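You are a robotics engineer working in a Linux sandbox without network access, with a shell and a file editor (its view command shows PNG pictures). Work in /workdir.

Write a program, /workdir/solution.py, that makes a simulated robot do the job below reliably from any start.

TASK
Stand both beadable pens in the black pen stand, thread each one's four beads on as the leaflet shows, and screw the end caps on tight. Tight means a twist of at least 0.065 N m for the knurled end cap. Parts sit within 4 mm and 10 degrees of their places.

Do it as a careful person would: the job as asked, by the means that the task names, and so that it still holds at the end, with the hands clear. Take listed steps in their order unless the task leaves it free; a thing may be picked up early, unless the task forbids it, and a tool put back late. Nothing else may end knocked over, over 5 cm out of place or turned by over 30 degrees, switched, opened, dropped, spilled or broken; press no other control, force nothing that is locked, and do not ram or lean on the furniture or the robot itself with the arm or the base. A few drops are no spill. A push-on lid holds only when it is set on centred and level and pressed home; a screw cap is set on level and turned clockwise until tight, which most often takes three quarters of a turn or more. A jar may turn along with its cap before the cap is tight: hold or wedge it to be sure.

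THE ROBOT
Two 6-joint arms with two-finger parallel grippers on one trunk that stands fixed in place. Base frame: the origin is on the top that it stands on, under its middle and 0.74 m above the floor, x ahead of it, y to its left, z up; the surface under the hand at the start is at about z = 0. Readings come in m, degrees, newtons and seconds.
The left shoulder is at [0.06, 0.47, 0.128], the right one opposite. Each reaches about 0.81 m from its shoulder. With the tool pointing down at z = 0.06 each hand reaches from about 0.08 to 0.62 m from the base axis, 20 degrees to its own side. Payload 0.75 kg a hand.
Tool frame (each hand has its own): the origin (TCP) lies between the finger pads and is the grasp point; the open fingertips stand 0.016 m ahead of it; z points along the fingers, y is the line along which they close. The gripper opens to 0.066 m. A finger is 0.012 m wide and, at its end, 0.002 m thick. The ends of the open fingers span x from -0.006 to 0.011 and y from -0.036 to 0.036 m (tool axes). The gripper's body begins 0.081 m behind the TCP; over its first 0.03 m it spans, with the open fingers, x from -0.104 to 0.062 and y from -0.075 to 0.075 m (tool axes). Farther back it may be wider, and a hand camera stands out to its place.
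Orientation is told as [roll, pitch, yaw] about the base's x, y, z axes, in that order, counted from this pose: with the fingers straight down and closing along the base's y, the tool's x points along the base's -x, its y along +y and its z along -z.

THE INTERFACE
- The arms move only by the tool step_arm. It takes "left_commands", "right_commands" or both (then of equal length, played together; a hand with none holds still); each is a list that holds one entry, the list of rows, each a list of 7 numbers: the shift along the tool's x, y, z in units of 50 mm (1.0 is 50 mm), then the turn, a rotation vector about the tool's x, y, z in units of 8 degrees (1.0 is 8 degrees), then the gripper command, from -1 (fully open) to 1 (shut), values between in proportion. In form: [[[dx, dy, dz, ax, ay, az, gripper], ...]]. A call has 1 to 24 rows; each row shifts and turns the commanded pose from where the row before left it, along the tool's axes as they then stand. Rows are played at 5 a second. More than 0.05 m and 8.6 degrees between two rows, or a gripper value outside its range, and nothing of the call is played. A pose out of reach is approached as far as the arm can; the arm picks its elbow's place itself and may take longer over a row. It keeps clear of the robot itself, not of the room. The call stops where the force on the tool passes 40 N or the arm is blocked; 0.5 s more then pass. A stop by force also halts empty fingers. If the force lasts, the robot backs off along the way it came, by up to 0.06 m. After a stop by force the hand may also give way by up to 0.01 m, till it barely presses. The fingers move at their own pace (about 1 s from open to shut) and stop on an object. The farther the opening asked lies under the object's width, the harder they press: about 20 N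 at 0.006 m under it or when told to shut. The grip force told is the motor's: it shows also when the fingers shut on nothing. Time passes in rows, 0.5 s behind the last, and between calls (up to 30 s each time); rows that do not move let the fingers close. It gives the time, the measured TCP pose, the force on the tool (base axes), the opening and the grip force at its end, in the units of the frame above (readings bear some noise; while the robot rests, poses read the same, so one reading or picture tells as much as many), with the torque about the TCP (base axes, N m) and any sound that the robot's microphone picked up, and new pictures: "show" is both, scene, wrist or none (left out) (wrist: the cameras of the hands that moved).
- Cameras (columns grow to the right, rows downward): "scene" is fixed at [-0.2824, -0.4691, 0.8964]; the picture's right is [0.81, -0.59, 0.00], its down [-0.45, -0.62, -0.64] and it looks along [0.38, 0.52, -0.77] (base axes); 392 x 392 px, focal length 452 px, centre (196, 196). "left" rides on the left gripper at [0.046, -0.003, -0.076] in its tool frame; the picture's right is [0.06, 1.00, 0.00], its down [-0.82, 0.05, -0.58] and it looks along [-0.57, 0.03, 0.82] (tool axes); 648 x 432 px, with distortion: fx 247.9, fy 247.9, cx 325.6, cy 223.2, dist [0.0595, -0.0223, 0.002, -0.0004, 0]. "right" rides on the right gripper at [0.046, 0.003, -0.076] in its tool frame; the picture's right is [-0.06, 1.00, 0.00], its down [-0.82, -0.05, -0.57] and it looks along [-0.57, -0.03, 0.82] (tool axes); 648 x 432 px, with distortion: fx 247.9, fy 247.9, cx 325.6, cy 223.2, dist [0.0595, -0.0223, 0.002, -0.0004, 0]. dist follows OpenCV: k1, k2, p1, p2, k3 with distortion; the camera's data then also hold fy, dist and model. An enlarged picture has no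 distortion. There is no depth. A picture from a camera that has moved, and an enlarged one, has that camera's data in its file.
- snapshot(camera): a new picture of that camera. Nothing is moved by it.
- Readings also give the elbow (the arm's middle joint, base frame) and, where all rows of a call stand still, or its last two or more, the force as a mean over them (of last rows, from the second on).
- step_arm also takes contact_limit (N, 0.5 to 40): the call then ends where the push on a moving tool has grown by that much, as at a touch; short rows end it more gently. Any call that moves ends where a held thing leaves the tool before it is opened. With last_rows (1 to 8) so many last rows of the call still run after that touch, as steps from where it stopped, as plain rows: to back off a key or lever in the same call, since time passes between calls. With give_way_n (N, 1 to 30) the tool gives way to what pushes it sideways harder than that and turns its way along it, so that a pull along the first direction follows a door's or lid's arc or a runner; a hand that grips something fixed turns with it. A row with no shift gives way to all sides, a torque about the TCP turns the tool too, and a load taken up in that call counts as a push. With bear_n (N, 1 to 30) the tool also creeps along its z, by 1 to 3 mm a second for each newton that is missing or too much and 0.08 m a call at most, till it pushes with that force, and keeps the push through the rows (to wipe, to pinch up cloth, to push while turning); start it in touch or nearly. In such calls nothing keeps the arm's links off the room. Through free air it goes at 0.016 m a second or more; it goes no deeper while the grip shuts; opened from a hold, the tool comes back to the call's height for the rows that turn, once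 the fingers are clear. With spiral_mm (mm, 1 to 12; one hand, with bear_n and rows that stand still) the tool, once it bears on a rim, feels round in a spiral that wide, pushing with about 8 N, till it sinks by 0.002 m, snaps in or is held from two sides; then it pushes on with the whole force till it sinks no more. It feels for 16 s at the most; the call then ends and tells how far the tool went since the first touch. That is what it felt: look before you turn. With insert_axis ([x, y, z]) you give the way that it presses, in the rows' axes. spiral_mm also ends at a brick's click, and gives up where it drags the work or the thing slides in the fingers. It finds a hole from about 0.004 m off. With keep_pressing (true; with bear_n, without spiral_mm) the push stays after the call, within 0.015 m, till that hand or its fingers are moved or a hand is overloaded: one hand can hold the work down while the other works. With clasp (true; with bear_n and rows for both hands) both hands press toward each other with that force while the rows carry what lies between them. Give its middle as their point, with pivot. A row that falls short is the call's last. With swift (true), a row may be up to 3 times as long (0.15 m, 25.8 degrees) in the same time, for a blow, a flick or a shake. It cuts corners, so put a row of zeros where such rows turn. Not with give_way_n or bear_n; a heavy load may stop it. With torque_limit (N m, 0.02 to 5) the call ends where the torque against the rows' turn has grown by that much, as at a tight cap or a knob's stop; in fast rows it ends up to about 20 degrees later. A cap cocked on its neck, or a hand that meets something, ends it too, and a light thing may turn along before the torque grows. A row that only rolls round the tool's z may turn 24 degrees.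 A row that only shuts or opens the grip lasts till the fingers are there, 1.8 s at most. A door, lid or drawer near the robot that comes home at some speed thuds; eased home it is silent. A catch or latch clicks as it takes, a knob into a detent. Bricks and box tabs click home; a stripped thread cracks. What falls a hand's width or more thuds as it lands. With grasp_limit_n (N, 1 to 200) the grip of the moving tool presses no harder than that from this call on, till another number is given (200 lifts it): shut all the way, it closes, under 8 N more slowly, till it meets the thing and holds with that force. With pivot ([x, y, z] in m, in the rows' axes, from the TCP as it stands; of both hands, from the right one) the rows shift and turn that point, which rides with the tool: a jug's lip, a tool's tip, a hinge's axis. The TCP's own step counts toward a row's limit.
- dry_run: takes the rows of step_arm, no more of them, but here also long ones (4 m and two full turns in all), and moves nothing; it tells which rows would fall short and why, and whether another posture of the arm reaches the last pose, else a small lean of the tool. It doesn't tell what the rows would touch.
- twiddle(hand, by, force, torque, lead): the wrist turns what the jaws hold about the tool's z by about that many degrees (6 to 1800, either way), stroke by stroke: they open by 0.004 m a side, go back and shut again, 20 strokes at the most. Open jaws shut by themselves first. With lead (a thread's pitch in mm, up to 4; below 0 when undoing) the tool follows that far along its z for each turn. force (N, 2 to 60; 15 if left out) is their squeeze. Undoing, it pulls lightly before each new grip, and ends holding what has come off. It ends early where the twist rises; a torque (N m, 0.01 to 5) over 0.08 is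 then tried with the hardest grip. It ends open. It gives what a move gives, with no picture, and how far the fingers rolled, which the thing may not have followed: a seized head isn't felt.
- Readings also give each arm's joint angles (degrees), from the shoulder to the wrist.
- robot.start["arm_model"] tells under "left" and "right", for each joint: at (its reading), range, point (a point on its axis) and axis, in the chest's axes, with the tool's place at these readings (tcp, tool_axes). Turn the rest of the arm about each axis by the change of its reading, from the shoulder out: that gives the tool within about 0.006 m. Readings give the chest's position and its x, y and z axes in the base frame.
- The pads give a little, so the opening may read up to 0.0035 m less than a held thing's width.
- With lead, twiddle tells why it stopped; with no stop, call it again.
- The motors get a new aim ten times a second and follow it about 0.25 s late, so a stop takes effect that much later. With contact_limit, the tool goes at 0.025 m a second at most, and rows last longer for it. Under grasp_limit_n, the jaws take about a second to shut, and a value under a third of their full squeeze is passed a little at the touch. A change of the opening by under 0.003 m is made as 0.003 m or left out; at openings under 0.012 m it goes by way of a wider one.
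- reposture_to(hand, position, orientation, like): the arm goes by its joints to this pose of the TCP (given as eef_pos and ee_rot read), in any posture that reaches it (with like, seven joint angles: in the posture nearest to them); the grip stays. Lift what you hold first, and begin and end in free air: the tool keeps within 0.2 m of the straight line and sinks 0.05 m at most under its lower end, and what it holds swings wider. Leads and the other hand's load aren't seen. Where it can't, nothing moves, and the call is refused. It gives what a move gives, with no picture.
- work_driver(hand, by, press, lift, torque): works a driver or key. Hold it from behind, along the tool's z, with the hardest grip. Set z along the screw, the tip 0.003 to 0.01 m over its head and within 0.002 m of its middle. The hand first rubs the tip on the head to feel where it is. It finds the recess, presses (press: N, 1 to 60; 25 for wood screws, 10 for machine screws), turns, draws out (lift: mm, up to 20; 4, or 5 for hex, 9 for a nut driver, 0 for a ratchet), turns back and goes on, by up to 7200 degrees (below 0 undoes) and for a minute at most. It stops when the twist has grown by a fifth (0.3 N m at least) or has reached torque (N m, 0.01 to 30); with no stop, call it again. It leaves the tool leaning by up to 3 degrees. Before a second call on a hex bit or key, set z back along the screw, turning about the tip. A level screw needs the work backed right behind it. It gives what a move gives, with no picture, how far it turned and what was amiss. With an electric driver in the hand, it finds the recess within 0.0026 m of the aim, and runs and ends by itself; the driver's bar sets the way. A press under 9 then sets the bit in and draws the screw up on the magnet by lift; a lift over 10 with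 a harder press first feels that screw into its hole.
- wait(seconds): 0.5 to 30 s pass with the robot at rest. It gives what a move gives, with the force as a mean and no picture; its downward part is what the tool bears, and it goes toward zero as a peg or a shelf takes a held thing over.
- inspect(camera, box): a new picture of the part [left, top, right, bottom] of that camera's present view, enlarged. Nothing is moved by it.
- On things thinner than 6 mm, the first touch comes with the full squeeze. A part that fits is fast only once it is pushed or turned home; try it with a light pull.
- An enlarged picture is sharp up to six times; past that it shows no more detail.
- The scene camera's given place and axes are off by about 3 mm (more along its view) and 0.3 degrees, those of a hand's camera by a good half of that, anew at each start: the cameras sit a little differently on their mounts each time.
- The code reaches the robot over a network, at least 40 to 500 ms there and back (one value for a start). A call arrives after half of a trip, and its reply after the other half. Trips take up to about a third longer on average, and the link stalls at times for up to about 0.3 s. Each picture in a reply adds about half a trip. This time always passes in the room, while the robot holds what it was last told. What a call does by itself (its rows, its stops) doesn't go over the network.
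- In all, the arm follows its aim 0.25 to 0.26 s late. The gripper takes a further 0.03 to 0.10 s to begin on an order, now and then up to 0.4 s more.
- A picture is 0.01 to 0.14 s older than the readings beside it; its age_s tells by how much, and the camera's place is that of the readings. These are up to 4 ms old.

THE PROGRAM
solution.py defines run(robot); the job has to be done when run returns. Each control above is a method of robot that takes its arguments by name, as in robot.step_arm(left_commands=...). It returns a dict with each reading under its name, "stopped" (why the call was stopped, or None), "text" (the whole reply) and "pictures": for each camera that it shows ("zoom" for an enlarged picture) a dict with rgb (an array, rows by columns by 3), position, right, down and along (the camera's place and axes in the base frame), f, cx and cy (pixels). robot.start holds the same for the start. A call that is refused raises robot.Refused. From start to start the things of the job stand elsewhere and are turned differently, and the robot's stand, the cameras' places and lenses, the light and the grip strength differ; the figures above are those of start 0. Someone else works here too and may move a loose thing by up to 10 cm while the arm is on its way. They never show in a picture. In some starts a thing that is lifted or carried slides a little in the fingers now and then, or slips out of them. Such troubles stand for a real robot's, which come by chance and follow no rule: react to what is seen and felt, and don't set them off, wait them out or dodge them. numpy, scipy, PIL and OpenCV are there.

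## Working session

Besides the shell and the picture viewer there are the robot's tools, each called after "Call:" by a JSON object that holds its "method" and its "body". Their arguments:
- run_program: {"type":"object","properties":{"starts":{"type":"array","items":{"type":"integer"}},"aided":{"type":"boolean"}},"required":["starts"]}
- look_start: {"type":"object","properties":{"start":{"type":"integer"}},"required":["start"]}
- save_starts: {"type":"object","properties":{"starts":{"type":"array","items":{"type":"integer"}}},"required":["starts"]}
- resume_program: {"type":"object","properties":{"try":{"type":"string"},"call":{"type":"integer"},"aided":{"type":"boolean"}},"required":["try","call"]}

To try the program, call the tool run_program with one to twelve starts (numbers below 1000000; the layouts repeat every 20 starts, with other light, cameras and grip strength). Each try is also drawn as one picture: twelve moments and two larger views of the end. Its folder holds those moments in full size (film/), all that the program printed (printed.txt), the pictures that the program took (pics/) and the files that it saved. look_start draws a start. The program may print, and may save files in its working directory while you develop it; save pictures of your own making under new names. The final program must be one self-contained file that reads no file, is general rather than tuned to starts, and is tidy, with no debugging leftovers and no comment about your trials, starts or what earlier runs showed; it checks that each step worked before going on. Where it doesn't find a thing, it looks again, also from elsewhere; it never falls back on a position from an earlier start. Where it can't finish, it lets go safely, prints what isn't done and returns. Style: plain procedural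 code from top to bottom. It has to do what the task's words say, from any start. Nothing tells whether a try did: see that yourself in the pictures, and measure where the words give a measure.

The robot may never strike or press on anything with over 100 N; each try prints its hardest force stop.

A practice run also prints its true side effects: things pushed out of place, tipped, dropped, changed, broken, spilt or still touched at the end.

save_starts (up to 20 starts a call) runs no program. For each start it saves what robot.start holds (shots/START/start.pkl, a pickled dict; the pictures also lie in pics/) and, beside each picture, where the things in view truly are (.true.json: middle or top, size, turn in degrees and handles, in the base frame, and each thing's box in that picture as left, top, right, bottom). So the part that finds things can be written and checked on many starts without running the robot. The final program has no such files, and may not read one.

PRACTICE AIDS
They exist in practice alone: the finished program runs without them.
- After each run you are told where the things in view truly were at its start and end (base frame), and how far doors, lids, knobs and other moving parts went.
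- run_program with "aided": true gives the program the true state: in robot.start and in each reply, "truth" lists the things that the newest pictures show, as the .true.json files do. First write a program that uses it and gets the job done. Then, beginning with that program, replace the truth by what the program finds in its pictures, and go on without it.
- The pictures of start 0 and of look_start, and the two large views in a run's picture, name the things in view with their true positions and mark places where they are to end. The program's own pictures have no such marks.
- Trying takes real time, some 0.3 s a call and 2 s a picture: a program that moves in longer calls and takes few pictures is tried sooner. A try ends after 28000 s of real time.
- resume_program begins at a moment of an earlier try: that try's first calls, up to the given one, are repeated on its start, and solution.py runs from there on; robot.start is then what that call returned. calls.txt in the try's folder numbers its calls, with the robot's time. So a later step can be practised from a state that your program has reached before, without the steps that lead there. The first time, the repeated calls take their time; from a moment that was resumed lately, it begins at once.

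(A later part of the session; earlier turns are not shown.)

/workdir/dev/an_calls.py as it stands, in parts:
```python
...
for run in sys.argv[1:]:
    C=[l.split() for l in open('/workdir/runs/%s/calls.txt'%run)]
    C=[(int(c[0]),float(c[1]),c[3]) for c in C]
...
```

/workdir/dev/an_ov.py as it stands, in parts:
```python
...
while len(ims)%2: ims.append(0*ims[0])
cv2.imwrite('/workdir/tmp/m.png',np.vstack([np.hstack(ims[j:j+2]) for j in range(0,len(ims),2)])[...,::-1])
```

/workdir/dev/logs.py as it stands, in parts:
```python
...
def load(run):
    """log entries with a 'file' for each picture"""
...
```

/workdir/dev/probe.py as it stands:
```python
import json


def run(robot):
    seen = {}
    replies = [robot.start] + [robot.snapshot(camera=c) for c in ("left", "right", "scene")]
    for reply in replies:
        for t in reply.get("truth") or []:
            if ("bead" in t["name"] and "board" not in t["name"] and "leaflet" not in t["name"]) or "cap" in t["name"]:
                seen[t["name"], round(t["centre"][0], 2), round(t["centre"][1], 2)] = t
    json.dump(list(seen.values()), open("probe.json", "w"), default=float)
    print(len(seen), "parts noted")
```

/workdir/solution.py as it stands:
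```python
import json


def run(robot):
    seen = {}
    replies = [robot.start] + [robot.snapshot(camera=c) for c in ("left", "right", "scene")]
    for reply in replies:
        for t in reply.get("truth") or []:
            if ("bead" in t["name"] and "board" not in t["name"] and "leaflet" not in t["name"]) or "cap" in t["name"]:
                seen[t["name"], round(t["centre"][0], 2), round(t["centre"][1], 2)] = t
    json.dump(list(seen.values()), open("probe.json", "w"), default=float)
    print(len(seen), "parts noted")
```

Call:
{"method": "resume_program", "body": {"try": "054_start2007", "call": 722, "aided": true}}

```text
start 2007: the program ran to its end; ended at 912 s after 3 calls; force stops 0; side effects: none; picture: runs/056_start2007/film.png
truly, at the start (base frame, m): black pen stand middle [0.157, 0.002, 0.024], turned -88.0 degrees; pink beadable pen middle [0.208, 0.185, 0.078], turned -90.0 degrees; purple round bead middle [0.083, -0.319, 0.008], turned -4.0 degrees; white faceted bead middle [0.17, -0.123, 0.013], turned -90.0 degrees; red round bead middle [0.082, 0.25, 0.014], turned 128.0 degrees; teal beadable pen middle [0.208, -0.195, 0.078], turned -90.0 degrees; blue round bead middle [0.267, 0.197, 0.008], turned 156.0 degrees; yellow faceted bead middle [0.073, 0.17, 0.013], turned -166.0 degrees; green round bead middle [0.198, -0.295, 0.008], turned 85.0 degrees; pink t-shirt middle [0.412, -0.461, 0.026], its own corners (two of the hem, then the upper outer ends) [[0.43, -0.468, 0.001], [0.396, -0.41, 0.001], [0.374, -0.374, 0.005], [0.479, -0.534, 0.001]], the middle of its top edge [0.411, -0.346, 0.001], 24% lying open; beaded pens leaflet middle [0.429, -0.057, 0.133], turned -89.0 degrees; bead board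 middle [0.15, -0.195, 0.025], turned -90.0 degrees; bead board middle [0.15, 0.185, 0.025], turned -90.0 degrees
truly, at the end (base frame, m): black pen stand middle [0.157, 0.002, 0.024], turned -88.0 degrees; pink beadable pen middle [0.156, 0.042, 0.076], turned -178.0 degrees; purple round bead middle [0.155, 0.042, 0.089], turned -87.0 degrees; gold spacer bead middle [0.155, 0.042, 0.101], turned -18.0 degrees; white faceted bead middle [0.156, 0.042, 0.112], turned 28.0 degrees; red round bead middle [0.156, 0.042, 0.127], turned 129.0 degrees; teal beadable pen middle [0.159, -0.038, 0.076], turned -92.0 degrees; blue round bead middle [0.159, -0.038, 0.089], turned -147.0 degrees; yellow faceted bead middle [0.159, -0.038, 0.104], turned 53.0 degrees; silver spacer bead middle [0.159, -0.038, 0.115], turned -134.0 degrees; green round bead middle [0.159, -0.038, 0.127], turned -2.0 degrees; knurled end cap middle [0.156, 0.042, 0.144], turned -76.0 degrees; knurled end cap middle [0.159, -0.038, 0.142], turned 101.0 degrees; bead board middle [0.143, 0.189, 0.025], turned -89.0 degrees; bead board middle [0.15, -0.196, 0.025], turned -90.0 degrees; beaded pens leaflet middle [0.429, -0.057, 0.133], turned -89.0 degrees
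12 parts noted
```

```bash
cd /workdir/dev && cp final_v11.py ../solution.py && cat > an_pics.py <<'E'
"""an_pics.py RUN...: for each try, the program's own rod views before each cap goes on"""
import sys, glob, itertools, cv2, numpy as np
ims=[]
for run in sys.argv[1:]:
    C=[l.split() for l in open('/workdir/runs/%s/calls.txt'%run)]
    ins=[int(c[0]) for c in C if c[3]=='inspect']
    pics=sorted((p for p in glob.glob('/workdir/runs/%s/pics/*_zoom.png'%run)),key=lambda p:int(p.split('/')[-1].split('_')[0]))
    assert len(pics)==len(ins),(len(pics),len(ins))
    starts=[]
    for k,g in itertools.groupby(C,key=lambda c:c[3]=='inspect'):
        g=list(g)
        if not k and len(g)>45: starts.append(int(g[0][0])-1)
    for s in starts:
        i=ins.index(s)
        for j in (i-6,):
            im=cv2.imread(pics[j]); im=cv2.resize(im,(318,212),interpolation=cv2.INTER_AREA)
            cv2.putText(im,'%s call %d'%(run[-4:],ins[j]),(3,14),0,0.45,(0,255,255),1,cv2.LINE_AA); ims.append(im)
while len(ims)%4: ims.append(0*ims[0])
cv2.imwrite('/workdir/tmp/m.png',np.vstack([np.hstack(ims[k:k+4]) for k in range(0,len(ims),4)]))
E
python3 an_pics.py $(cd ../runs; ls -d 054_*)
```

```text
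(no output)
```

View /workdir/tmp/m.png

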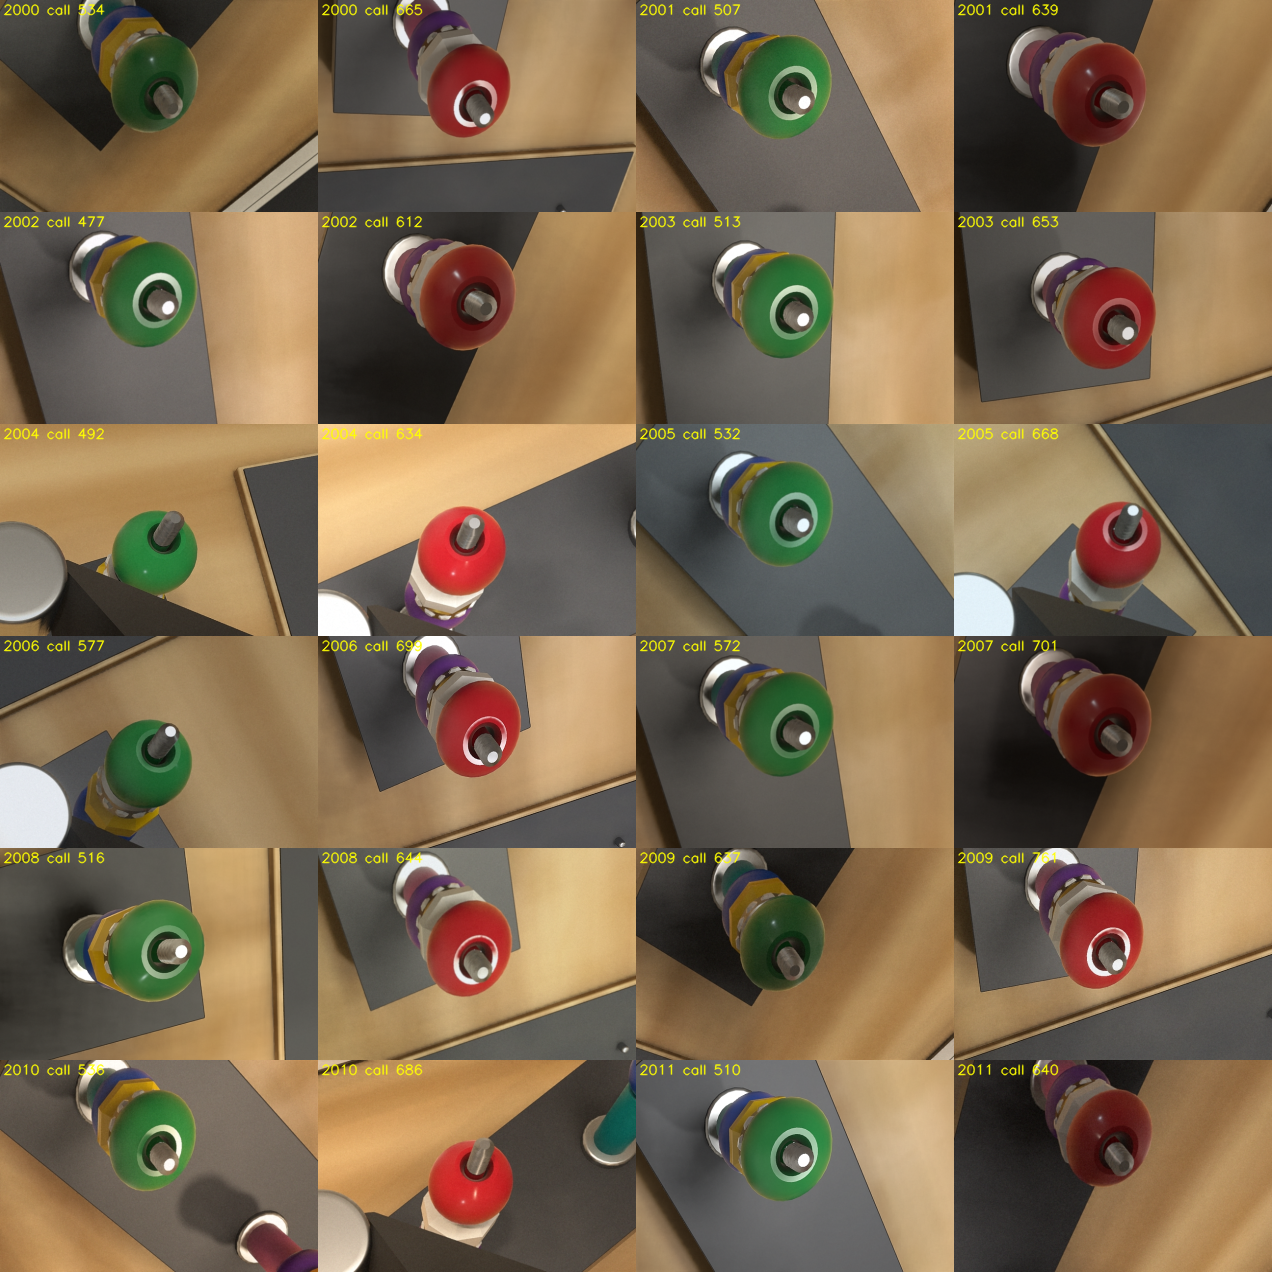

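```bash
cd /workdir/dev && cp probe.py ../solution.py
```

```text
(no output)
```

Call:
{"method": "resume_program", "body": {"try": "054_start2011", "call": 528, "aided": true}}

```text
start 2011: the program ran to its end; ended at 729 s after 3 calls; force stops 0; side effects: none; picture: runs/057_start2011/film.png
truly, at the start (base frame, m): black pen stand middle [0.214, -0.047, 0.024], turned -88.0 degrees; pink beadable pen middle [0.258, 0.135, 0.078], turned -90.0 degrees; purple round bead middle [0.194, -0.209, 0.014], turned -49.0 degrees; white faceted bead middle [0.178, -0.247, 0.013], turned -147.0 degrees; teal beadable pen middle [0.258, -0.245, 0.078], turned -90.0 degrees; yellow faceted bead middle [0.231, 0.098, 0.013], turned -58.0 degrees; silver spacer bead middle [0.298, -0.272, 0.004], turned -167.0 degrees; green round bead middle [0.15, -0.208, 0.014], turned 51.0 degrees; knurled end cap middle [0.193, 0.175, 0.013], turned -105.0 degrees; knurled end cap middle [0.14, -0.297, 0.013], turned -90.0 degrees; pink t-shirt middle [0.462, -0.511, 0.026], its own corners (two of the hem, then the upper outer ends) [[0.48, -0.518, 0.001], [0.446, -0.46, 0.001], [0.424, -0.424, 0.005], [0.529, -0.584, 0.001]], the middle of its top edge [0.462, -0.396, 0.001], 24% lying open; bead board middle [0.2, -0.245, 0.025], turned -90.0 degrees; folded teal t-shirt middle [0.396, 0.828, 0.031], turned -89.0 degrees; folded purple t-shirt middle [0.403, 0.829, 0.01], turned -91.0 degrees; bead board middle [0.2, 0.135, 0.025], turned -90.0 degrees
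truly, at the end (base frame, m): black pen stand middle [0.214, -0.047, 0.024], turned -88.0 degrees; pink beadable pen middle [0.213, -0.007, 0.076], turned -180.0 degrees; purple round bead middle [0.213, -0.008, 0.089], turned -42.0 degrees; white faceted bead middle [0.213, -0.008, 0.112], turned -71.0 degrees; red round bead middle [0.213, -0.007, 0.127], turned -17.0 degrees; teal beadable pen middle [0.215, -0.087, 0.076], turned -88.0 degrees; blue round bead middle [0.215, -0.088, 0.089], turned -172.0 degrees; yellow faceted bead middle [0.215, -0.087, 0.104], turned 41.0 degrees; silver spacer bead middle [0.215, -0.087, 0.115], turned 82.0 degrees; green round bead middle [0.215, -0.087, 0.127], turned 172.0 degrees; knurled end cap middle [0.19, 0.172, 0.013], turned -106.0 degrees; knurled end cap middle [0.215, -0.087, 0.144], turned 136.0 degrees; bead board middle [0.198, -0.248, 0.025], turned -90.0 degrees; beaded pens leaflet middle [0.469, -0.021, 0.133], turned -99.0 degrees; bead board middle [0.197, 0.132, 0.025], turned -90.0 degrees
11 parts noted
```

Call:
{"method": "resume_program", "body": {"try": "054_start2011", "call": 658, "aided": true}}

```text
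start 2011: the program ran to its end; ended at 885 s after 3 calls; force stops 0; side effects: none; picture: runs/058_start2011/film.png
truly, at the start (base frame, m): black pen stand middle [0.214, -0.047, 0.024], turned -88.0 degrees; pink beadable pen middle [0.258, 0.135, 0.078], turned -90.0 degrees; purple round bead middle [0.194, -0.209, 0.014], turned -49.0 degrees; white faceted bead middle [0.178, -0.247, 0.013], turned -147.0 degrees; teal beadable pen middle [0.258, -0.245, 0.078], turned -90.0 degrees; yellow faceted bead middle [0.231, 0.098, 0.013], turned -58.0 degrees; silver spacer bead middle [0.298, -0.272, 0.004], turned -167.0 degrees; green round bead middle [0.15, -0.208, 0.014], turned 51.0 degrees; knurled end cap middle [0.193, 0.175, 0.013], turned -105.0 degrees; knurled end cap middle [0.14, -0.297, 0.013], turned -90.0 degrees; pink t-shirt middle [0.462, -0.511, 0.026], its own corners (two of the hem, then the upper outer ends) [[0.48, -0.518, 0.001], [0.446, -0.46, 0.001], [0.424, -0.424, 0.005], [0.529, -0.584, 0.001]], the middle of its top edge [0.462, -0.396, 0.001], 24% lying open; bead board middle [0.2, -0.245, 0.025], turned -90.0 degrees; folded teal t-shirt middle [0.396, 0.828, 0.031], turned -89.0 degrees; folded purple t-shirt middle [0.403, 0.829, 0.01], turned -91.0 degrees; bead board middle [0.2, 0.135, 0.025], turned -90.0 degrees
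truly, at the end (base frame, m): black pen stand middle [0.214, -0.047, 0.024], turned -88.0 degrees; pink beadable pen middle [0.213, -0.007, 0.076], turned -180.0 degrees; purple round bead middle [0.213, -0.008, 0.089], turned -42.0 degrees; gold spacer bead middle [0.213, -0.008, 0.101], turned 120.0 degrees; white faceted bead middle [0.213, -0.008, 0.112], turned -71.0 degrees; red round bead middle [0.213, -0.008, 0.127], turned -17.0 degrees; teal beadable pen middle [0.215, -0.087, 0.076], turned -92.0 degrees; blue round bead middle [0.215, -0.088, 0.089], turned -177.0 degrees; yellow faceted bead middle [0.215, -0.087, 0.104], turned 35.0 degrees; silver spacer bead middle [0.215, -0.087, 0.115], turned 75.0 degrees; green round bead middle [0.215, -0.087, 0.127], turned 164.0 degrees; knurled end cap middle [0.213, -0.007, 0.144], turned -36.0 degrees; knurled end cap middle [0.215, -0.087, 0.142], turned 101.0 degrees; bead board middle [0.197, 0.132, 0.025], turned -90.0 degrees; beaded pens leaflet middle [0.469, -0.021, 0.133], turned -99.0 degrees; bead board middle [0.198, -0.248, 0.025], turned -90.0 degrees
12 parts noted
```

Call:
{"method": "resume_program", "body": {"try": "054_start2010", "call": 553, "aided": true}}

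```text
start 2010: the program ran to its end; ended at 686 s after 3 calls; force stops 0; side effects: none; picture: runs/059_start2010/film.png
truly, at the start (base frame, m): black pen stand middle [0.246, -0.069, 0.024], turned 112.0 degrees; pink beadable pen middle [0.258, 0.135, 0.078], turned -90.0 degrees; purple round bead middle [0.303, -0.279, 0.008], turned 24.0 degrees; gold spacer bead middle [0.297, 0.046, 0.004], turned -73.0 degrees; white faceted bead middle [0.127, -0.218, 0.013], turned 93.0 degrees; red round bead middle [0.234, 0.094, 0.014], turned 177.0 degrees; teal beadable pen middle [0.258, -0.245, 0.078], turned -90.0 degrees; blue round bead middle [0.173, 0.045, 0.008], turned -6.0 degrees; yellow faceted bead middle [0.193, 0.103, 0.013], turned -157.0 degrees; silver spacer bead middle [0.138, -0.277, 0.01], turned 1.0 degrees; green round bead middle [0.221, -0.187, 0.014], turned 179.0 degrees; knurled end cap middle [0.122, -0.336, 0.007], turned 179.0 degrees; pink t-shirt middle [0.462, -0.511, 0.026], its own corners (two of the hem, then the upper outer ends) [[0.48, -0.518, 0.001], [0.446, -0.46, 0.001], [0.424, -0.424, 0.005], [0.529, -0.584, 0.001]], the middle of its top edge [0.462, -0.396, 0.001], 24% lying open; folded teal t-shirt middle [0.396, 0.828, 0.031], turned -89.0 degrees; folded purple t-shirt middle [0.403, 0.829, 0.01], turned -91.0 degrees; bead board middle [0.2, -0.245, 0.025], turned -90.0 degrees
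truly, at the end (base frame, m): black pen stand middle [0.246, -0.069, 0.024], turned 112.0 degrees; pink beadable pen middle [0.231, -0.032, 0.076], turned -158.0 degrees; purple round bead middle [0.231, -0.032, 0.089], turned -84.0 degrees; white faceted bead middle [0.231, -0.032, 0.112], turned 102.0 degrees; red round bead middle [0.231, -0.032, 0.127], turned 143.0 degrees; teal beadable pen middle [0.261, -0.106, 0.076], turned 22.0 degrees; blue round bead middle [0.261, -0.106, 0.089], turned -57.0 degrees; yellow faceted bead middle [0.261, -0.106, 0.104], turned 38.0 degrees; silver spacer bead middle [0.261, -0.106, 0.115], turned 133.0 degrees; green round bead middle [0.261, -0.106, 0.127], turned 53.0 degrees; knurled end cap middle [0.261, -0.106, 0.144], turned 131.0 degrees; knurled end cap middle [0.122, -0.336, 0.007], turned 179.0 degrees; beaded pens leaflet middle [0.443, -0.162, 0.133], turned -90.0 degrees; bead board middle [0.199, -0.245, 0.025], turned -90.0 degrees; bead board middle [0.196, 0.125, 0.025], turned -88.0 degrees
12 parts noted
```

Call:
{"method": "resume_program", "body": {"try": "054_start2010", "call": 706, "aided": true}}

```text
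start 2010: the program ran to its end; ended at 864 s after 3 calls; force stops 0; side effects: none; picture: runs/060_start2010/film.png
truly, at the start (base frame, m): black pen stand middle [0.246, -0.069, 0.024], turned 112.0 degrees; pink beadable pen middle [0.258, 0.135, 0.078], turned -90.0 degrees; purple round bead middle [0.303, -0.279, 0.008], turned 24.0 degrees; gold spacer bead middle [0.297, 0.046, 0.004], turned -73.0 degrees; white faceted bead middle [0.127, -0.218, 0.013], turned 93.0 degrees; red round bead middle [0.234, 0.094, 0.014], turned 177.0 degrees; teal beadable pen middle [0.258, -0.245, 0.078], turned -90.0 degrees; blue round bead middle [0.173, 0.045, 0.008], turned -6.0 degrees; yellow faceted bead middle [0.193, 0.103, 0.013], turned -157.0 degrees; silver spacer bead middle [0.138, -0.277, 0.01], turned 1.0 degrees; green round bead middle [0.221, -0.187, 0.014], turned 179.0 degrees; knurled end cap middle [0.122, -0.336, 0.007], turned 179.0 degrees; pink t-shirt middle [0.462, -0.511, 0.026], its own corners (two of the hem, then the upper outer ends) [[0.48, -0.518, 0.001], [0.446, -0.46, 0.001], [0.424, -0.424, 0.005], [0.529, -0.584, 0.001]], the middle of its top edge [0.462, -0.396, 0.001], 24% lying open; folded teal t-shirt middle [0.396, 0.828, 0.031], turned -89.0 degrees; folded purple t-shirt middle [0.403, 0.829, 0.01], turned -91.0 degrees; bead board middle [0.2, -0.245, 0.025], turned -90.0 degrees
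truly, at the end (base frame, m): black pen stand middle [0.246, -0.069, 0.024], turned 112.0 degrees; pink beadable pen middle [0.232, -0.032, 0.076], turned -158.0 degrees; purple round bead middle [0.231, -0.032, 0.089], turned -84.0 degrees; gold spacer bead middle [0.231, -0.032, 0.101], turned -174.0 degrees; white faceted bead middle [0.232, -0.032, 0.112], turned 103.0 degrees; red round bead middle [0.232, -0.032, 0.127], turned 148.0 degrees; teal beadable pen middle [0.261, -0.106, 0.076], turned 20.0 degrees; blue round bead middle [0.261, -0.107, 0.089], turned -58.0 degrees; yellow faceted bead middle [0.262, -0.106, 0.104], turned 36.0 degrees; silver spacer bead middle [0.262, -0.106, 0.115], turned 130.0 degrees; green round bead middle [0.262, -0.107, 0.127], turned 49.0 degrees; knurled end cap middle [0.261, -0.106, 0.142], turned 108.0 degrees; knurled end cap middle [0.232, -0.032, 0.144], turned -39.0 degrees; bead board middle [0.196, 0.125, 0.025], turned -88.0 degrees; beaded pens leaflet middle [0.443, -0.162, 0.133], turned -90.0 degrees; bead board middle [0.199, -0.245, 0.025], turned -90.0 degrees
12 parts noted
```

Call:
{"method": "resume_program", "body": {"try": "054_start2009", "call": 654, "aided": true}}

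```text
start 2009: the program ran to its end; ended at 899 s after 3 calls; force stops 0; side effects: none; picture: runs/061_start2009/film.png
truly, at the start (base frame, m): black pen stand middle [0.177, 0.004, 0.024], turned -99.0 degrees; pink beadable pen middle [0.208, 0.185, 0.078], turned -90.0 degrees; purple round bead middle [0.234, -0.264, 0.014], turned -78.0 degrees; gold spacer bead middle [0.172, 0.239, 0.01], turned -132.0 degrees; white faceted bead middle [0.173, -0.18, 0.013], turned 130.0 degrees; red round bead middle [0.13, 0.26, 0.014], turned -173.0 degrees; teal beadable pen middle [0.208, -0.195, 0.078], turned -90.0 degrees; blue round bead middle [0.133, 0.199, 0.014], turned -172.0 degrees; yellow faceted bead middle [0.229, 0.275, 0.007], turned 164.0 degrees; silver spacer bead middle [0.12, -0.28, 0.007], turned 171.0 degrees; green round bead middle [0.2, -0.12, 0.014], turned -146.0 degrees; knurled end cap middle [0.228, 0.121, 0.013], turned 112.0 degrees; knurled end cap middle [0.051, -0.249, 0.007], turned -111.0 degrees; beaded pens leaflet middle [0.427, 0.044, 0.133], turned -102.0 degrees; bead board middle [0.15, 0.185, 0.025], turned -90.0 degrees; bead board middle [0.15, -0.195, 0.025], turned -90.0 degrees
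truly, at the end (base frame, m): black pen stand middle [0.177, 0.004, 0.024], turned -99.0 degrees; pink beadable pen middle [0.183, 0.044, 0.076], turned -9.0 degrees; purple round bead middle [0.183, 0.043, 0.089], turned 77.0 degrees; white faceted bead middle [0.183, 0.044, 0.112], turned -140.0 degrees; red round bead middle [0.183, 0.044, 0.127], turned 168.0 degrees; teal beadable pen middle [0.171, -0.036, 0.076], turned -99.0 degrees; blue round bead middle [0.171, -0.036, 0.089], turned 80.0 degrees; yellow faceted bead middle [0.171, -0.036, 0.104], turned 4.0 degrees; silver spacer bead middle [0.171, -0.036, 0.115], turned 64.0 degrees; green round bead middle [0.171, -0.035, 0.127], turned -176.0 degrees; knurled end cap middle [0.171, -0.036, 0.144], turned -177.0 degrees; knurled end cap middle [0.051, -0.249, 0.007], turned -111.0 degrees; bead board middle [0.15, -0.195, 0.025], turned -90.0 degrees; beaded pens leaflet middle [0.427, 0.044, 0.133], turned -102.0 degrees; bead board middle [0.149, 0.186, 0.025], turned -90.0 degrees; pink t-shirt middle [0.412, -0.461, 0.025], its own corners (two of the hem, then the upper outer ends) [[0.43, -0.468, 0.001], [0.396, -0.41, 0.001], [0.374, -0.374, 0.004], [0.479, -0.534, 0.001]], the middle of its top edge [0.412, -0.344, 0.001], 24% lying open
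12 parts noted
```

Call:
{"method": "resume_program", "body": {"try": "054_start2009", "call": 788, "aided": true}}

```text
start 2009: the program ran to its end; ended at 1065 s after 3 calls; force stops 0; side effects: none; picture: runs/062_start2009/film.png
truly, at the start (base frame, m): black pen stand middle [0.177, 0.004, 0.024], turned -99.0 degrees; pink beadable pen middle [0.208, 0.185, 0.078], turned -90.0 degrees; purple round bead middle [0.234, -0.264, 0.014], turned -78.0 degrees; gold spacer bead middle [0.172, 0.239, 0.01], turned -132.0 degrees; white faceted bead middle [0.173, -0.18, 0.013], turned 130.0 degrees; red round bead middle [0.13, 0.26, 0.014], turned -173.0 degrees; teal beadable pen middle [0.208, -0.195, 0.078], turned -90.0 degrees; blue round bead middle [0.133, 0.199, 0.014], turned -172.0 degrees; yellow faceted bead middle [0.229, 0.275, 0.007], turned 164.0 degrees; silver spacer bead middle [0.12, -0.28, 0.007], turned 171.0 degrees; green round bead middle [0.2, -0.12, 0.014], turned -146.0 degrees; knurled end cap middle [0.228, 0.121, 0.013], turned 112.0 degrees; knurled end cap middle [0.051, -0.249, 0.007], turned -111.0 degrees; beaded pens leaflet middle [0.427, 0.044, 0.133], turned -102.0 degrees; bead board middle [0.15, 0.185, 0.025], turned -90.0 degrees; bead board middle [0.15, -0.195, 0.025], turned -90.0 degrees
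truly, at the end (base frame, m): black pen stand middle [0.177, 0.004, 0.024], turned -99.0 degrees; pink beadable pen middle [0.183, 0.044, 0.076], turned -8.0 degrees; purple round bead middle [0.183, 0.043, 0.089], turned 78.0 degrees; gold spacer bead middle [0.183, 0.043, 0.101], turned -79.0 degrees; white faceted bead middle [0.183, 0.044, 0.112], turned -140.0 degrees; red round bead middle [0.183, 0.044, 0.127], turned 169.0 degrees; teal beadable pen middle [0.17, -0.036, 0.076], turned -103.0 degrees; blue round bead middle [0.17, -0.036, 0.089], turned 74.0 degrees; yellow faceted bead middle [0.17, -0.036, 0.104], turned -2.0 degrees; silver spacer bead middle [0.17, -0.036, 0.115], turned 57.0 degrees; green round bead middle [0.171, -0.035, 0.127], turned 176.0 degrees; knurled end cap middle [0.17, -0.036, 0.142], turned 148.0 degrees; knurled end cap middle [0.183, 0.044, 0.144], turned -38.0 degrees; bead board middle [0.149, 0.186, 0.025], turned -90.0 degrees; beaded pens leaflet middle [0.427, 0.044, 0.133], turned -102.0 degrees; bead board middle [0.15, -0.195, 0.025], turned -90.0 degrees
12 parts noted
```

```bash
cd /workdir/dev && cp final_v11.py ../solution.py; cat > an_caps.py <<'E'
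"""Cap-minus-pen angle of the unaided tries: start yaw from the replays, end yaw from the run's end list."""
import glob, json, numpy as np
END = {  # start: (teal pen, teal cap, pink pen, pink cap)
    2000: (-99, -70, -8, -1), 2001: (-88, 36, -180, 77), 2002: (-95, 10, 178, 151), 2003: (76, -21, 167, 29),
    2004: (-89, -130, -178, 108), 2005: (-78, -172, -171, 61), 2006: (180, -145, -178, -126), 2007: (-92, 101, 179, -121),
    2008: (-87, 34, 178, -22), 2009: (-103, 148, -9, -72), 2010: (20, 108, -162, -85), 2011: (-92, 101, -178, -63)}
for f in sorted(glob.glob('/workdir/runs/*_start20??/probe.json')):
    start = int(f.split('start')[1][:4]); T = json.load(open(f))
    for k, colour in enumerate(('teal', 'pink')):
        pen = [t for t in T if t['name'].startswith(colour + ' bead')]
        for cap in [t for t in T if 'cap' in t['name'] and t['centre'][2] > .13]:
            if pen and np.hypot(*(np.array(cap['centre']) - pen[0]['centre'])[:2]) < .004:
                p, c = END[start][2 * k:2 * k + 2]
                d = ((cap['yaw'] - pen[0]['yaw']) - (c - p) + 180) % 360 - 180
                print(start, colour, 'z', cap['centre'][2], 'turned %d' % (1080 + d) if cap['centre'][2] > .1425 else 'replay against the end: %d' % d)
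E
python3 an_caps.py
```

```text
2007 teal z 0.144 turned 1105
2007 teal z 0.142 replay against the end: 0
2007 pink z 0.144 turned 1122
2011 teal z 0.144 turned 1111
2011 teal z 0.142 replay against the end: 0
2011 pink z 0.144 turned 1109
2010 teal z 0.144 turned 1101
2010 teal z 0.142 replay against the end: 0
2010 pink z 0.144 turned 1122
2009 teal z 0.144 turned 1111
2009 teal z 0.142 replay against the end: 0
2009 pink z 0.144 turned 1113
```

```bash
cd /workdir/dev && cp probe.py ../solution.py
```

```text
(no output)
```

Call:
{"method": "resume_program", "body": {"try": "054_start2008", "call": 537, "aided": true}}

```text
start 2008: the program ran to its end; ended at 699 s after 3 calls; force stops 0; side effects: none; picture: runs/063_start2008/film.png
truly, at the start (base frame, m): black pen stand middle [0.222, -0.006, 0.024], turned -87.0 degrees; pink beadable pen middle [0.258, 0.185, 0.078], turned -90.0 degrees; purple round bead middle [0.257, -0.086, 0.008], turned -147.0 degrees; gold spacer bead middle [0.277, 0.263, 0.01], turned 100.0 degrees; white faceted bead middle [0.219, -0.284, 0.007], turned 44.0 degrees; red round bead middle [0.117, 0.225, 0.014], turned 62.0 degrees; teal beadable pen middle [0.258, -0.195, 0.078], turned -90.0 degrees; blue round bead middle [0.215, 0.279, 0.008], turned -40.0 degrees; yellow faceted bead middle [0.227, 0.152, 0.013], turned 171.0 degrees; silver spacer bead middle [0.273, -0.268, 0.01], turned -44.0 degrees; green round bead middle [0.19, -0.222, 0.014], turned 112.0 degrees; knurled end cap middle [0.248, 0.097, 0.007], turned -18.0 degrees; beaded pens leaflet middle [0.46, 0.044, 0.133], turned -79.0 degrees; bead board middle [0.2, 0.185, 0.025], turned -90.0 degrees; bead board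 middle [0.2, -0.195, 0.025], turned -90.0 degrees; pink t-shirt middle [0.462, -0.461, 0.026], its own corners (two of the hem, then the upper outer ends) [[0.48, -0.468, 0.001], [0.446, -0.41, 0.001], [0.424, -0.374, 0.005], [0.529, -0.534, 0.001]], the middle of its top edge [0.462, -0.346, 0.001], 24% lying open
truly, at the end (base frame, m): black pen stand middle [0.222, -0.006, 0.024], turned -87.0 degrees; pink beadable pen middle [0.22, 0.034, 0.076], turned -177.0 degrees; purple round bead middle [0.221, 0.034, 0.089], turned -140.0 degrees; gold spacer bead middle [0.22, 0.034, 0.101], turned 70.0 degrees; white faceted bead middle [0.22, 0.034, 0.112], turned -166.0 degrees; red round bead middle [0.22, 0.034, 0.127], turned 56.0 degrees; teal beadable pen middle [0.224, -0.046, 0.076], turned -87.0 degrees; blue round bead middle [0.224, -0.046, 0.089], turned 123.0 degrees; yellow faceted bead middle [0.224, -0.046, 0.104], turned 32.0 degrees; silver spacer bead middle [0.224, -0.046, 0.115], turned -77.0 degrees; green round bead middle [0.224, -0.046, 0.127], turned 52.0 degrees; knurled end cap middle [0.224, -0.046, 0.144], turned 57.0 degrees; bead board middle [0.198, -0.197, 0.025], turned -90.0 degrees; beaded pens leaflet middle [0.46, 0.044, 0.133], turned -79.0 degrees; bead board middle [0.2, 0.186, 0.025], turned -90.0 degrees
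11 parts noted
```

Call:
{"method": "resume_program", "body": {"try": "054_start2008", "call": 665, "aided": true}}

```text
start 2008: the program ran to its end; ended at 843 s after 3 calls; force stops 0; side effects: none; picture: runs/064_start2008/film.png
truly, at the start (base frame, m): black pen stand middle [0.222, -0.006, 0.024], turned -87.0 degrees; pink beadable pen middle [0.258, 0.185, 0.078], turned -90.0 degrees; purple round bead middle [0.257, -0.086, 0.008], turned -147.0 degrees; gold spacer bead middle [0.277, 0.263, 0.01], turned 100.0 degrees; white faceted bead middle [0.219, -0.284, 0.007], turned 44.0 degrees; red round bead middle [0.117, 0.225, 0.014], turned 62.0 degrees; teal beadable pen middle [0.258, -0.195, 0.078], turned -90.0 degrees; blue round bead middle [0.215, 0.279, 0.008], turned -40.0 degrees; yellow faceted bead middle [0.227, 0.152, 0.013], turned 171.0 degrees; silver spacer bead middle [0.273, -0.268, 0.01], turned -44.0 degrees; green round bead middle [0.19, -0.222, 0.014], turned 112.0 degrees; knurled end cap middle [0.248, 0.097, 0.007], turned -18.0 degrees; beaded pens leaflet middle [0.46, 0.044, 0.133], turned -79.0 degrees; bead board middle [0.2, 0.185, 0.025], turned -90.0 degrees; bead board middle [0.2, -0.195, 0.025], turned -90.0 degrees; pink t-shirt middle [0.462, -0.461, 0.026], its own corners (two of the hem, then the upper outer ends) [[0.48, -0.468, 0.001], [0.446, -0.41, 0.001], [0.424, -0.374, 0.005], [0.529, -0.534, 0.001]], the middle of its top edge [0.462, -0.346, 0.001], 24% lying open
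truly, at the end (base frame, m): black pen stand middle [0.222, -0.006, 0.024], turned -87.0 degrees; pink beadable pen middle [0.22, 0.034, 0.076], turned -177.0 degrees; purple round bead middle [0.22, 0.034, 0.089], turned -140.0 degrees; gold spacer bead middle [0.22, 0.034, 0.101], turned 69.0 degrees; white faceted bead middle [0.22, 0.034, 0.112], turned -166.0 degrees; red round bead middle [0.22, 0.034, 0.127], turned 56.0 degrees; teal beadable pen middle [0.224, -0.046, 0.076], turned -87.0 degrees; blue round bead middle [0.224, -0.047, 0.089], turned 121.0 degrees; yellow faceted bead middle [0.224, -0.046, 0.104], turned 28.0 degrees; silver spacer bead middle [0.224, -0.046, 0.115], turned -82.0 degrees; green round bead middle [0.224, -0.046, 0.127], turned 47.0 degrees; knurled end cap middle [0.224, -0.046, 0.142], turned 34.0 degrees; knurled end cap middle [0.22, 0.034, 0.144], turned 15.0 degrees; bead board middle [0.2, 0.186, 0.025], turned -90.0 degrees; beaded pens leaflet middle [0.46, 0.044, 0.133], turned -79.0 degrees; bead board middle [0.198, -0.197, 0.025], turned -90.0 degrees
12 parts noted
```

Call:
{"method": "resume_program", "body": {"try": "054_start2006", "call": 598, "aided": true}}

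```text
start 2006: the program ran to its end; ended at 807 s after 3 calls; force stops 0; side effects: none; picture: runs/065_start2006/film.png
truly, at the start (base frame, m): black pen stand middle [0.221, -0.011, 0.024], turned -87.0 degrees; pink beadable pen middle [0.258, 0.185, 0.078], turned -90.0 degrees; purple round bead middle [0.116, -0.245, 0.014], turned -79.0 degrees; gold spacer bead middle [0.237, 0.222, 0.01], turned -164.0 degrees; white faceted bead middle [0.13, -0.153, 0.013], turned 34.0 degrees; red round bead middle [0.203, 0.202, 0.014], turned -21.0 degrees; teal beadable pen middle [0.258, -0.195, 0.078], turned -90.0 degrees; blue round bead middle [0.165, 0.192, 0.014], turned 94.0 degrees; yellow faceted bead middle [0.189, 0.274, 0.007], turned 106.0 degrees; green round bead middle [0.272, -0.149, 0.014], turned -35.0 degrees; knurled end cap middle [0.231, 0.094, 0.007], turned 3.0 degrees; knurled end cap middle [0.101, -0.214, 0.007], turned -178.0 degrees; beaded pens leaflet middle [0.432, -0.111, 0.133], turned -93.0 degrees; bead board middle [0.2, 0.185, 0.025], turned -90.0 degrees; pink t-shirt middle [0.462, -0.461, 0.026], its own corners (two of the hem, then the upper outer ends) [[0.48, -0.468, 0.001], [0.446, -0.41, 0.001], [0.424, -0.374, 0.005], [0.529, -0.534, 0.001]], the middle of its top edge [0.462, -0.346, 0.001], 24% lying open; bead board middle [0.2, -0.195, 0.025], turned -90.0 degrees
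truly, at the end (base frame, m): black pen stand middle [0.221, -0.011, 0.024], turned -87.0 degrees; pink beadable pen middle [0.219, 0.029, 0.076], turned -177.0 degrees; purple round bead middle [0.219, 0.029, 0.089], turned 23.0 degrees; gold spacer bead middle [0.219, 0.029, 0.101], turned -154.0 degrees; white faceted bead middle [0.219, 0.029, 0.112], turned -91.0 degrees; red round bead middle [0.219, 0.028, 0.127], turned -11.0 degrees; teal beadable pen middle [0.223, -0.051, 0.076], turned -177.0 degrees; blue round bead middle [0.223, -0.05, 0.089], turned -43.0 degrees; yellow faceted bead middle [0.224, -0.05, 0.104], turned -57.0 degrees; silver spacer bead middle [0.224, -0.05, 0.115], turned -47.0 degrees; green round bead middle [0.224, -0.05, 0.127], turned 106.0 degrees; knurled end cap middle [0.223, -0.051, 0.144], turned -103.0 degrees; knurled end cap middle [0.101, -0.214, 0.007], turned -178.0 degrees; bead board middle [0.2, -0.197, 0.025], turned -90.0 degrees; beaded pens leaflet middle [0.432, -0.111, 0.133], turned -93.0 degrees; bead board middle [0.203, 0.185, 0.025], turned -90.0 degrees
12 parts noted
```

Call:
{"method": "resume_program", "body": {"try": "054_start2006", "call": 718, "aided": true}}

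```text
start 2006: the program ran to its end; ended at 941 s after 3 calls; force stops 0; side effects: none; picture: runs/066_start2006/film.png
truly, at the start (base frame, m): black pen stand middle [0.221, -0.011, 0.024], turned -87.0 degrees; pink beadable pen middle [0.258, 0.185, 0.078], turned -90.0 degrees; purple round bead middle [0.116, -0.245, 0.014], turned -79.0 degrees; gold spacer bead middle [0.237, 0.222, 0.01], turned -164.0 degrees; white faceted bead middle [0.13, -0.153, 0.013], turned 34.0 degrees; red round bead middle [0.203, 0.202, 0.014], turned -21.0 degrees; teal beadable pen middle [0.258, -0.195, 0.078], turned -90.0 degrees; blue round bead middle [0.165, 0.192, 0.014], turned 94.0 degrees; yellow faceted bead middle [0.189, 0.274, 0.007], turned 106.0 degrees; green round bead middle [0.272, -0.149, 0.014], turned -35.0 degrees; knurled end cap middle [0.231, 0.094, 0.007], turned 3.0 degrees; knurled end cap middle [0.101, -0.214, 0.007], turned -178.0 degrees; beaded pens leaflet middle [0.432, -0.111, 0.133], turned -93.0 degrees; bead board middle [0.2, 0.185, 0.025], turned -90.0 degrees; pink t-shirt middle [0.462, -0.461, 0.026], its own corners (two of the hem, then the upper outer ends) [[0.48, -0.468, 0.001], [0.446, -0.41, 0.001], [0.424, -0.374, 0.005], [0.529, -0.534, 0.001]], the middle of its top edge [0.462, -0.346, 0.001], 24% lying open; bead board middle [0.2, -0.195, 0.025], turned -90.0 degrees
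truly, at the end (base frame, m): black pen stand middle [0.221, -0.011, 0.024], turned -87.0 degrees; pink beadable pen middle [0.219, 0.029, 0.076], turned -176.0 degrees; purple round bead middle [0.219, 0.029, 0.089], turned 23.0 degrees; gold spacer bead middle [0.219, 0.029, 0.101], turned -154.0 degrees; white faceted bead middle [0.218, 0.029, 0.112], turned -90.0 degrees; red round bead middle [0.219, 0.028, 0.127], turned -11.0 degrees; teal beadable pen middle [0.224, -0.051, 0.076], turned 180.0 degrees; blue round bead middle [0.224, -0.051, 0.089], turned -48.0 degrees; yellow faceted bead middle [0.224, -0.051, 0.104], turned -62.0 degrees; silver spacer bead middle [0.224, -0.051, 0.115], turned -54.0 degrees; green round bead middle [0.224, -0.051, 0.127], turned 98.0 degrees; knurled end cap middle [0.224, -0.051, 0.142], turned -145.0 degrees; knurled end cap middle [0.219, 0.029, 0.144], turned -96.0 degrees; bead board middle [0.203, 0.185, 0.025], turned -90.0 degrees; beaded pens leaflet middle [0.432, -0.111, 0.133], turned -93.0 degrees; bead board middle [0.2, -0.197, 0.025], turned -90.0 degrees
12 parts noted
```

Call:
{"method": "resume_program", "body": {"try": "054_start2005", "call": 551, "aided": true}}

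```text
start 2005: the program ran to its end; ended at 655 s after 3 calls; force stops 0; side effects: none; picture: runs/067_start2005/film.png
truly, at the start (base frame, m): black pen stand middle [0.227, -0.052, 0.024], turned -76.0 degrees; pink beadable pen middle [0.258, 0.135, 0.078], turned -90.0 degrees; purple round bead middle [0.204, -0.292, 0.014], turned 116.0 degrees; gold spacer bead middle [0.28, 0.057, 0.01], turned 148.0 degrees; white faceted bead middle [0.145, -0.273, 0.013], turned -112.0 degrees; red round bead middle [0.246, 0.194, 0.014], turned 42.0 degrees; teal beadable pen middle [0.258, -0.245, 0.078], turned -90.0 degrees; blue round bead middle [0.172, 0.178, 0.014], turned 59.0 degrees; yellow faceted bead middle [0.191, 0.246, 0.007], turned -112.0 degrees; silver spacer bead middle [0.152, -0.199, 0.01], turned 115.0 degrees; green round bead middle [0.252, -0.313, 0.014], turned 28.0 degrees; knurled end cap middle [0.301, 0.113, 0.007], turned -87.0 degrees; knurled end cap middle [0.091, -0.27, 0.007], turned 77.0 degrees; pink t-shirt middle [0.462, -0.511, 0.026], its own corners (two of the hem, then the upper outer ends) [[0.48, -0.518, 0.001], [0.446, -0.46, 0.001], [0.424, -0.424, 0.005], [0.529, -0.584, 0.001]], the middle of its top edge [0.461, -0.396, 0.001], 24% lying open; bead board middle [0.2, -0.245, 0.025], turned -90.0 degrees; beaded pens leaflet middle [0.454, -0.147, 0.133], turned -97.0 degrees
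truly, at the end (base frame, m): black pen stand middle [0.227, -0.052, 0.024], turned -76.0 degrees; pink beadable pen middle [0.218, -0.012, 0.076], turned -166.0 degrees; purple round bead middle [0.218, -0.012, 0.089], turned 128.0 degrees; white faceted bead middle [0.218, -0.012, 0.112], turned -101.0 degrees; red round bead middle [0.218, -0.012, 0.127], turned -103.0 degrees; teal beadable pen middle [0.237, -0.09, 0.076], turned -76.0 degrees; blue round bead middle [0.237, -0.091, 0.089], turned -11.0 degrees; yellow faceted bead middle [0.237, -0.09, 0.104], turned 173.0 degrees; silver spacer bead middle [0.237, -0.091, 0.115], turned 172.0 degrees; green round bead middle [0.237, -0.09, 0.127], turned 37.0 degrees; knurled end cap middle [0.237, -0.09, 0.144], turned -139.0 degrees; knurled end cap middle [0.091, -0.27, 0.007], turned 77.0 degrees; bead board middle [0.199, -0.246, 0.025], turned -90.0 degrees; beaded pens leaflet middle [0.454, -0.147, 0.133], turned -97.0 degrees; bead board middle [0.2, 0.136, 0.025], turned -90.0 degrees
12 parts noted
```

Call:
{"method": "resume_program", "body": {"try": "054_start2005", "call": 698, "aided": true}}

```text
start 2005: the program ran to its end; ended at 829 s after 3 calls; force stops 0; side effects: none; picture: runs/068_start2005/film.png
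truly, at the start (base frame, m): black pen stand middle [0.227, -0.052, 0.024], turned -76.0 degrees; pink beadable pen middle [0.258, 0.135, 0.078], turned -90.0 degrees; purple round bead middle [0.204, -0.292, 0.014], turned 116.0 degrees; gold spacer bead middle [0.28, 0.057, 0.01], turned 148.0 degrees; white faceted bead middle [0.145, -0.273, 0.013], turned -112.0 degrees; red round bead middle [0.246, 0.194, 0.014], turned 42.0 degrees; teal beadable pen middle [0.258, -0.245, 0.078], turned -90.0 degrees; blue round bead middle [0.172, 0.178, 0.014], turned 59.0 degrees; yellow faceted bead middle [0.191, 0.246, 0.007], turned -112.0 degrees; silver spacer bead middle [0.152, -0.199, 0.01], turned 115.0 degrees; green round bead middle [0.252, -0.313, 0.014], turned 28.0 degrees; knurled end cap middle [0.301, 0.113, 0.007], turned -87.0 degrees; knurled end cap middle [0.091, -0.27, 0.007], turned 77.0 degrees; pink t-shirt middle [0.462, -0.511, 0.026], its own corners (two of the hem, then the upper outer ends) [[0.48, -0.518, 0.001], [0.446, -0.46, 0.001], [0.424, -0.424, 0.005], [0.529, -0.584, 0.001]], the middle of its top edge [0.461, -0.396, 0.001], 24% lying open; bead board middle [0.2, -0.245, 0.025], turned -90.0 degrees; beaded pens leaflet middle [0.454, -0.147, 0.133], turned -97.0 degrees
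truly, at the end (base frame, m): black pen stand middle [0.227, -0.051, 0.024], turned -76.0 degrees; pink beadable pen middle [0.218, -0.013, 0.076], turned -166.0 degrees; purple round bead middle [0.218, -0.013, 0.089], turned 128.0 degrees; gold spacer bead middle [0.218, -0.012, 0.101], turned 167.0 degrees; white faceted bead middle [0.218, -0.013, 0.112], turned -102.0 degrees; red round bead middle [0.218, -0.012, 0.127], turned -103.0 degrees; teal beadable pen middle [0.237, -0.09, 0.076], turned -78.0 degrees; blue round bead middle [0.237, -0.091, 0.089], turned -19.0 degrees; yellow faceted bead middle [0.236, -0.091, 0.104], turned 149.0 degrees; silver spacer bead middle [0.236, -0.091, 0.115], turned 120.0 degrees; green round bead middle [0.236, -0.091, 0.127], turned 33.0 degrees; knurled end cap middle [0.237, -0.09, 0.142], turned -172.0 degrees; knurled end cap middle [0.218, -0.013, 0.144], turned 95.0 degrees; bead board middle [0.2, 0.136, 0.025], turned -90.0 degrees; beaded pens leaflet middle [0.454, -0.147, 0.133], turned -97.0 degrees; bead board middle [0.199, -0.246, 0.025], turned -90.0 degrees
12 parts noted
```

```bash
cd /workdir/dev && cp final_v11.py ../solution.py; python3 an_caps.py | tail -9
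```

```text
2008 teal z 0.144 turned 1103
2008 teal z 0.142 replay against the end: 0
2008 pink z 0.144 turned 1112
2006 teal z 0.144 turned 1119
2006 teal z 0.142 replay against the end: 0
2006 pink z 0.144 turned 1108
2005 teal z 0.144 turned 1111
2005 teal z 0.142 replay against the end: 0
2005 pink z 0.144 turned 1109
```

```bash
cd /workdir/dev && cp probe.py ../solution.py
```

```text
(no output)
```

Call:
{"method": "resume_program", "body": {"try": "054_start2004", "call": 512, "aided": true}}

```text
start 2004: the program ran to its end; ended at 619 s after 3 calls; force stops 0; side effects: none; picture: runs/069_start2004/film.png
truly, at the start (base frame, m): black pen stand middle [0.265, -0.04, 0.024], turned -84.0 degrees; pink beadable pen middle [0.308, 0.135, 0.078], turned -90.0 degrees; purple round bead middle [0.276, -0.216, 0.014], turned 7.0 degrees; gold spacer bead middle [0.344, 0.222, 0.004], turned -157.0 degrees; white faceted bead middle [0.299, -0.305, 0.013], turned -113.0 degrees; red round bead middle [0.292, 0.066, 0.014], turned -163.0 degrees; teal beadable pen middle [0.308, -0.245, 0.078], turned -90.0 degrees; blue round bead middle [0.244, 0.093, 0.014], turned 112.0 degrees; yellow faceted bead middle [0.163, 0.16, 0.013], turned 61.0 degrees; silver spacer bead middle [0.311, -0.198, 0.01], turned -104.0 degrees; green round bead middle [0.255, -0.286, 0.014], turned -68.0 degrees; knurled end cap middle [0.342, 0.043, 0.007], turned -139.0 degrees; knurled end cap middle [0.144, -0.221, 0.007], turned -82.0 degrees; beaded pens leaflet middle [0.505, -0.024, 0.133], turned -83.0 degrees; bead board middle [0.25, 0.135, 0.025], turned -90.0 degrees; bead board middle [0.25, -0.245, 0.025], turned -90.0 degrees
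truly, at the end (base frame, m): black pen stand middle [0.265, -0.04, 0.024], turned -84.0 degrees; pink beadable pen middle [0.261, 0.0, 0.076], turned -174.0 degrees; purple round bead middle [0.262, 0.0, 0.089], turned 123.0 degrees; gold spacer bead middle [0.261, 0.0, 0.101], turned -51.0 degrees; white faceted bead middle [0.262, 0.0, 0.112], turned 124.0 degrees; red round bead middle [0.262, 0.0, 0.127], turned -73.0 degrees; teal beadable pen middle [0.269, -0.08, 0.076], turned -84.0 degrees; blue round bead middle [0.269, -0.08, 0.089], turned 89.0 degrees; yellow faceted bead middle [0.269, -0.079, 0.104], turned 141.0 degrees; silver spacer bead middle [0.269, -0.079, 0.115], turned 26.0 degrees; green round bead middle [0.269, -0.079, 0.127], turned -9.0 degrees; knurled end cap middle [0.269, -0.08, 0.144], turned -93.0 degrees; knurled end cap middle [0.144, -0.221, 0.007], turned -82.0 degrees; bead board middle [0.251, -0.247, 0.025], turned -90.0 degrees; beaded pens leaflet middle [0.505, -0.024, 0.133], turned -83.0 degrees; bead board middle [0.248, 0.136, 0.025], turned -89.0 degrees
12 parts noted
```

Call:
{"method": "resume_program", "body": {"try": "054_start2004", "call": 655, "aided": true}}

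```text
start 2004: the program ran to its end; ended at 774 s after 3 calls; force stops 0; side effects: none; picture: runs/070_start2004/film.png
truly, at the start (base frame, m): black pen stand middle [0.265, -0.04, 0.024], turned -84.0 degrees; pink beadable pen middle [0.308, 0.135, 0.078], turned -90.0 degrees; purple round bead middle [0.276, -0.216, 0.014], turned 7.0 degrees; gold spacer bead middle [0.344, 0.222, 0.004], turned -157.0 degrees; white faceted bead middle [0.299, -0.305, 0.013], turned -113.0 degrees; red round bead middle [0.292, 0.066, 0.014], turned -163.0 degrees; teal beadable pen middle [0.308, -0.245, 0.078], turned -90.0 degrees; blue round bead middle [0.244, 0.093, 0.014], turned 112.0 degrees; yellow faceted bead middle [0.163, 0.16, 0.013], turned 61.0 degrees; silver spacer bead middle [0.311, -0.198, 0.01], turned -104.0 degrees; green round bead middle [0.255, -0.286, 0.014], turned -68.0 degrees; knurled end cap middle [0.342, 0.043, 0.007], turned -139.0 degrees; knurled end cap middle [0.144, -0.221, 0.007], turned -82.0 degrees; beaded pens leaflet middle [0.505, -0.024, 0.133], turned -83.0 degrees; bead board middle [0.25, 0.135, 0.025], turned -90.0 degrees; bead board middle [0.25, -0.245, 0.025], turned -90.0 degrees
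truly, at the end (base frame, m): black pen stand middle [0.265, -0.04, 0.024], turned -84.0 degrees; pink beadable pen middle [0.262, -0.001, 0.076], turned -174.0 degrees; purple round bead middle [0.262, -0.001, 0.089], turned 123.0 degrees; gold spacer bead middle [0.261, -0.001, 0.101], turned -51.0 degrees; white faceted bead middle [0.262, 0.0, 0.112], turned 124.0 degrees; red round bead middle [0.262, 0.0, 0.127], turned -73.0 degrees; teal beadable pen middle [0.269, -0.08, 0.076], turned -89.0 degrees; blue round bead middle [0.269, -0.08, 0.089], turned 83.0 degrees; yellow faceted bead middle [0.269, -0.079, 0.104], turned 135.0 degrees; silver spacer bead middle [0.269, -0.079, 0.115], turned 19.0 degrees; green round bead middle [0.269, -0.079, 0.127], turned -17.0 degrees; knurled end cap middle [0.269, -0.08, 0.142], turned -130.0 degrees; knurled end cap middle [0.262, -0.001, 0.144], turned 143.0 degrees; bead board middle [0.248, 0.136, 0.025], turned -89.0 degrees; beaded pens leaflet middle [0.505, -0.024, 0.133], turned -83.0 degrees; bead board middle [0.251, -0.247, 0.025], turned -90.0 degrees
12 parts noted
```

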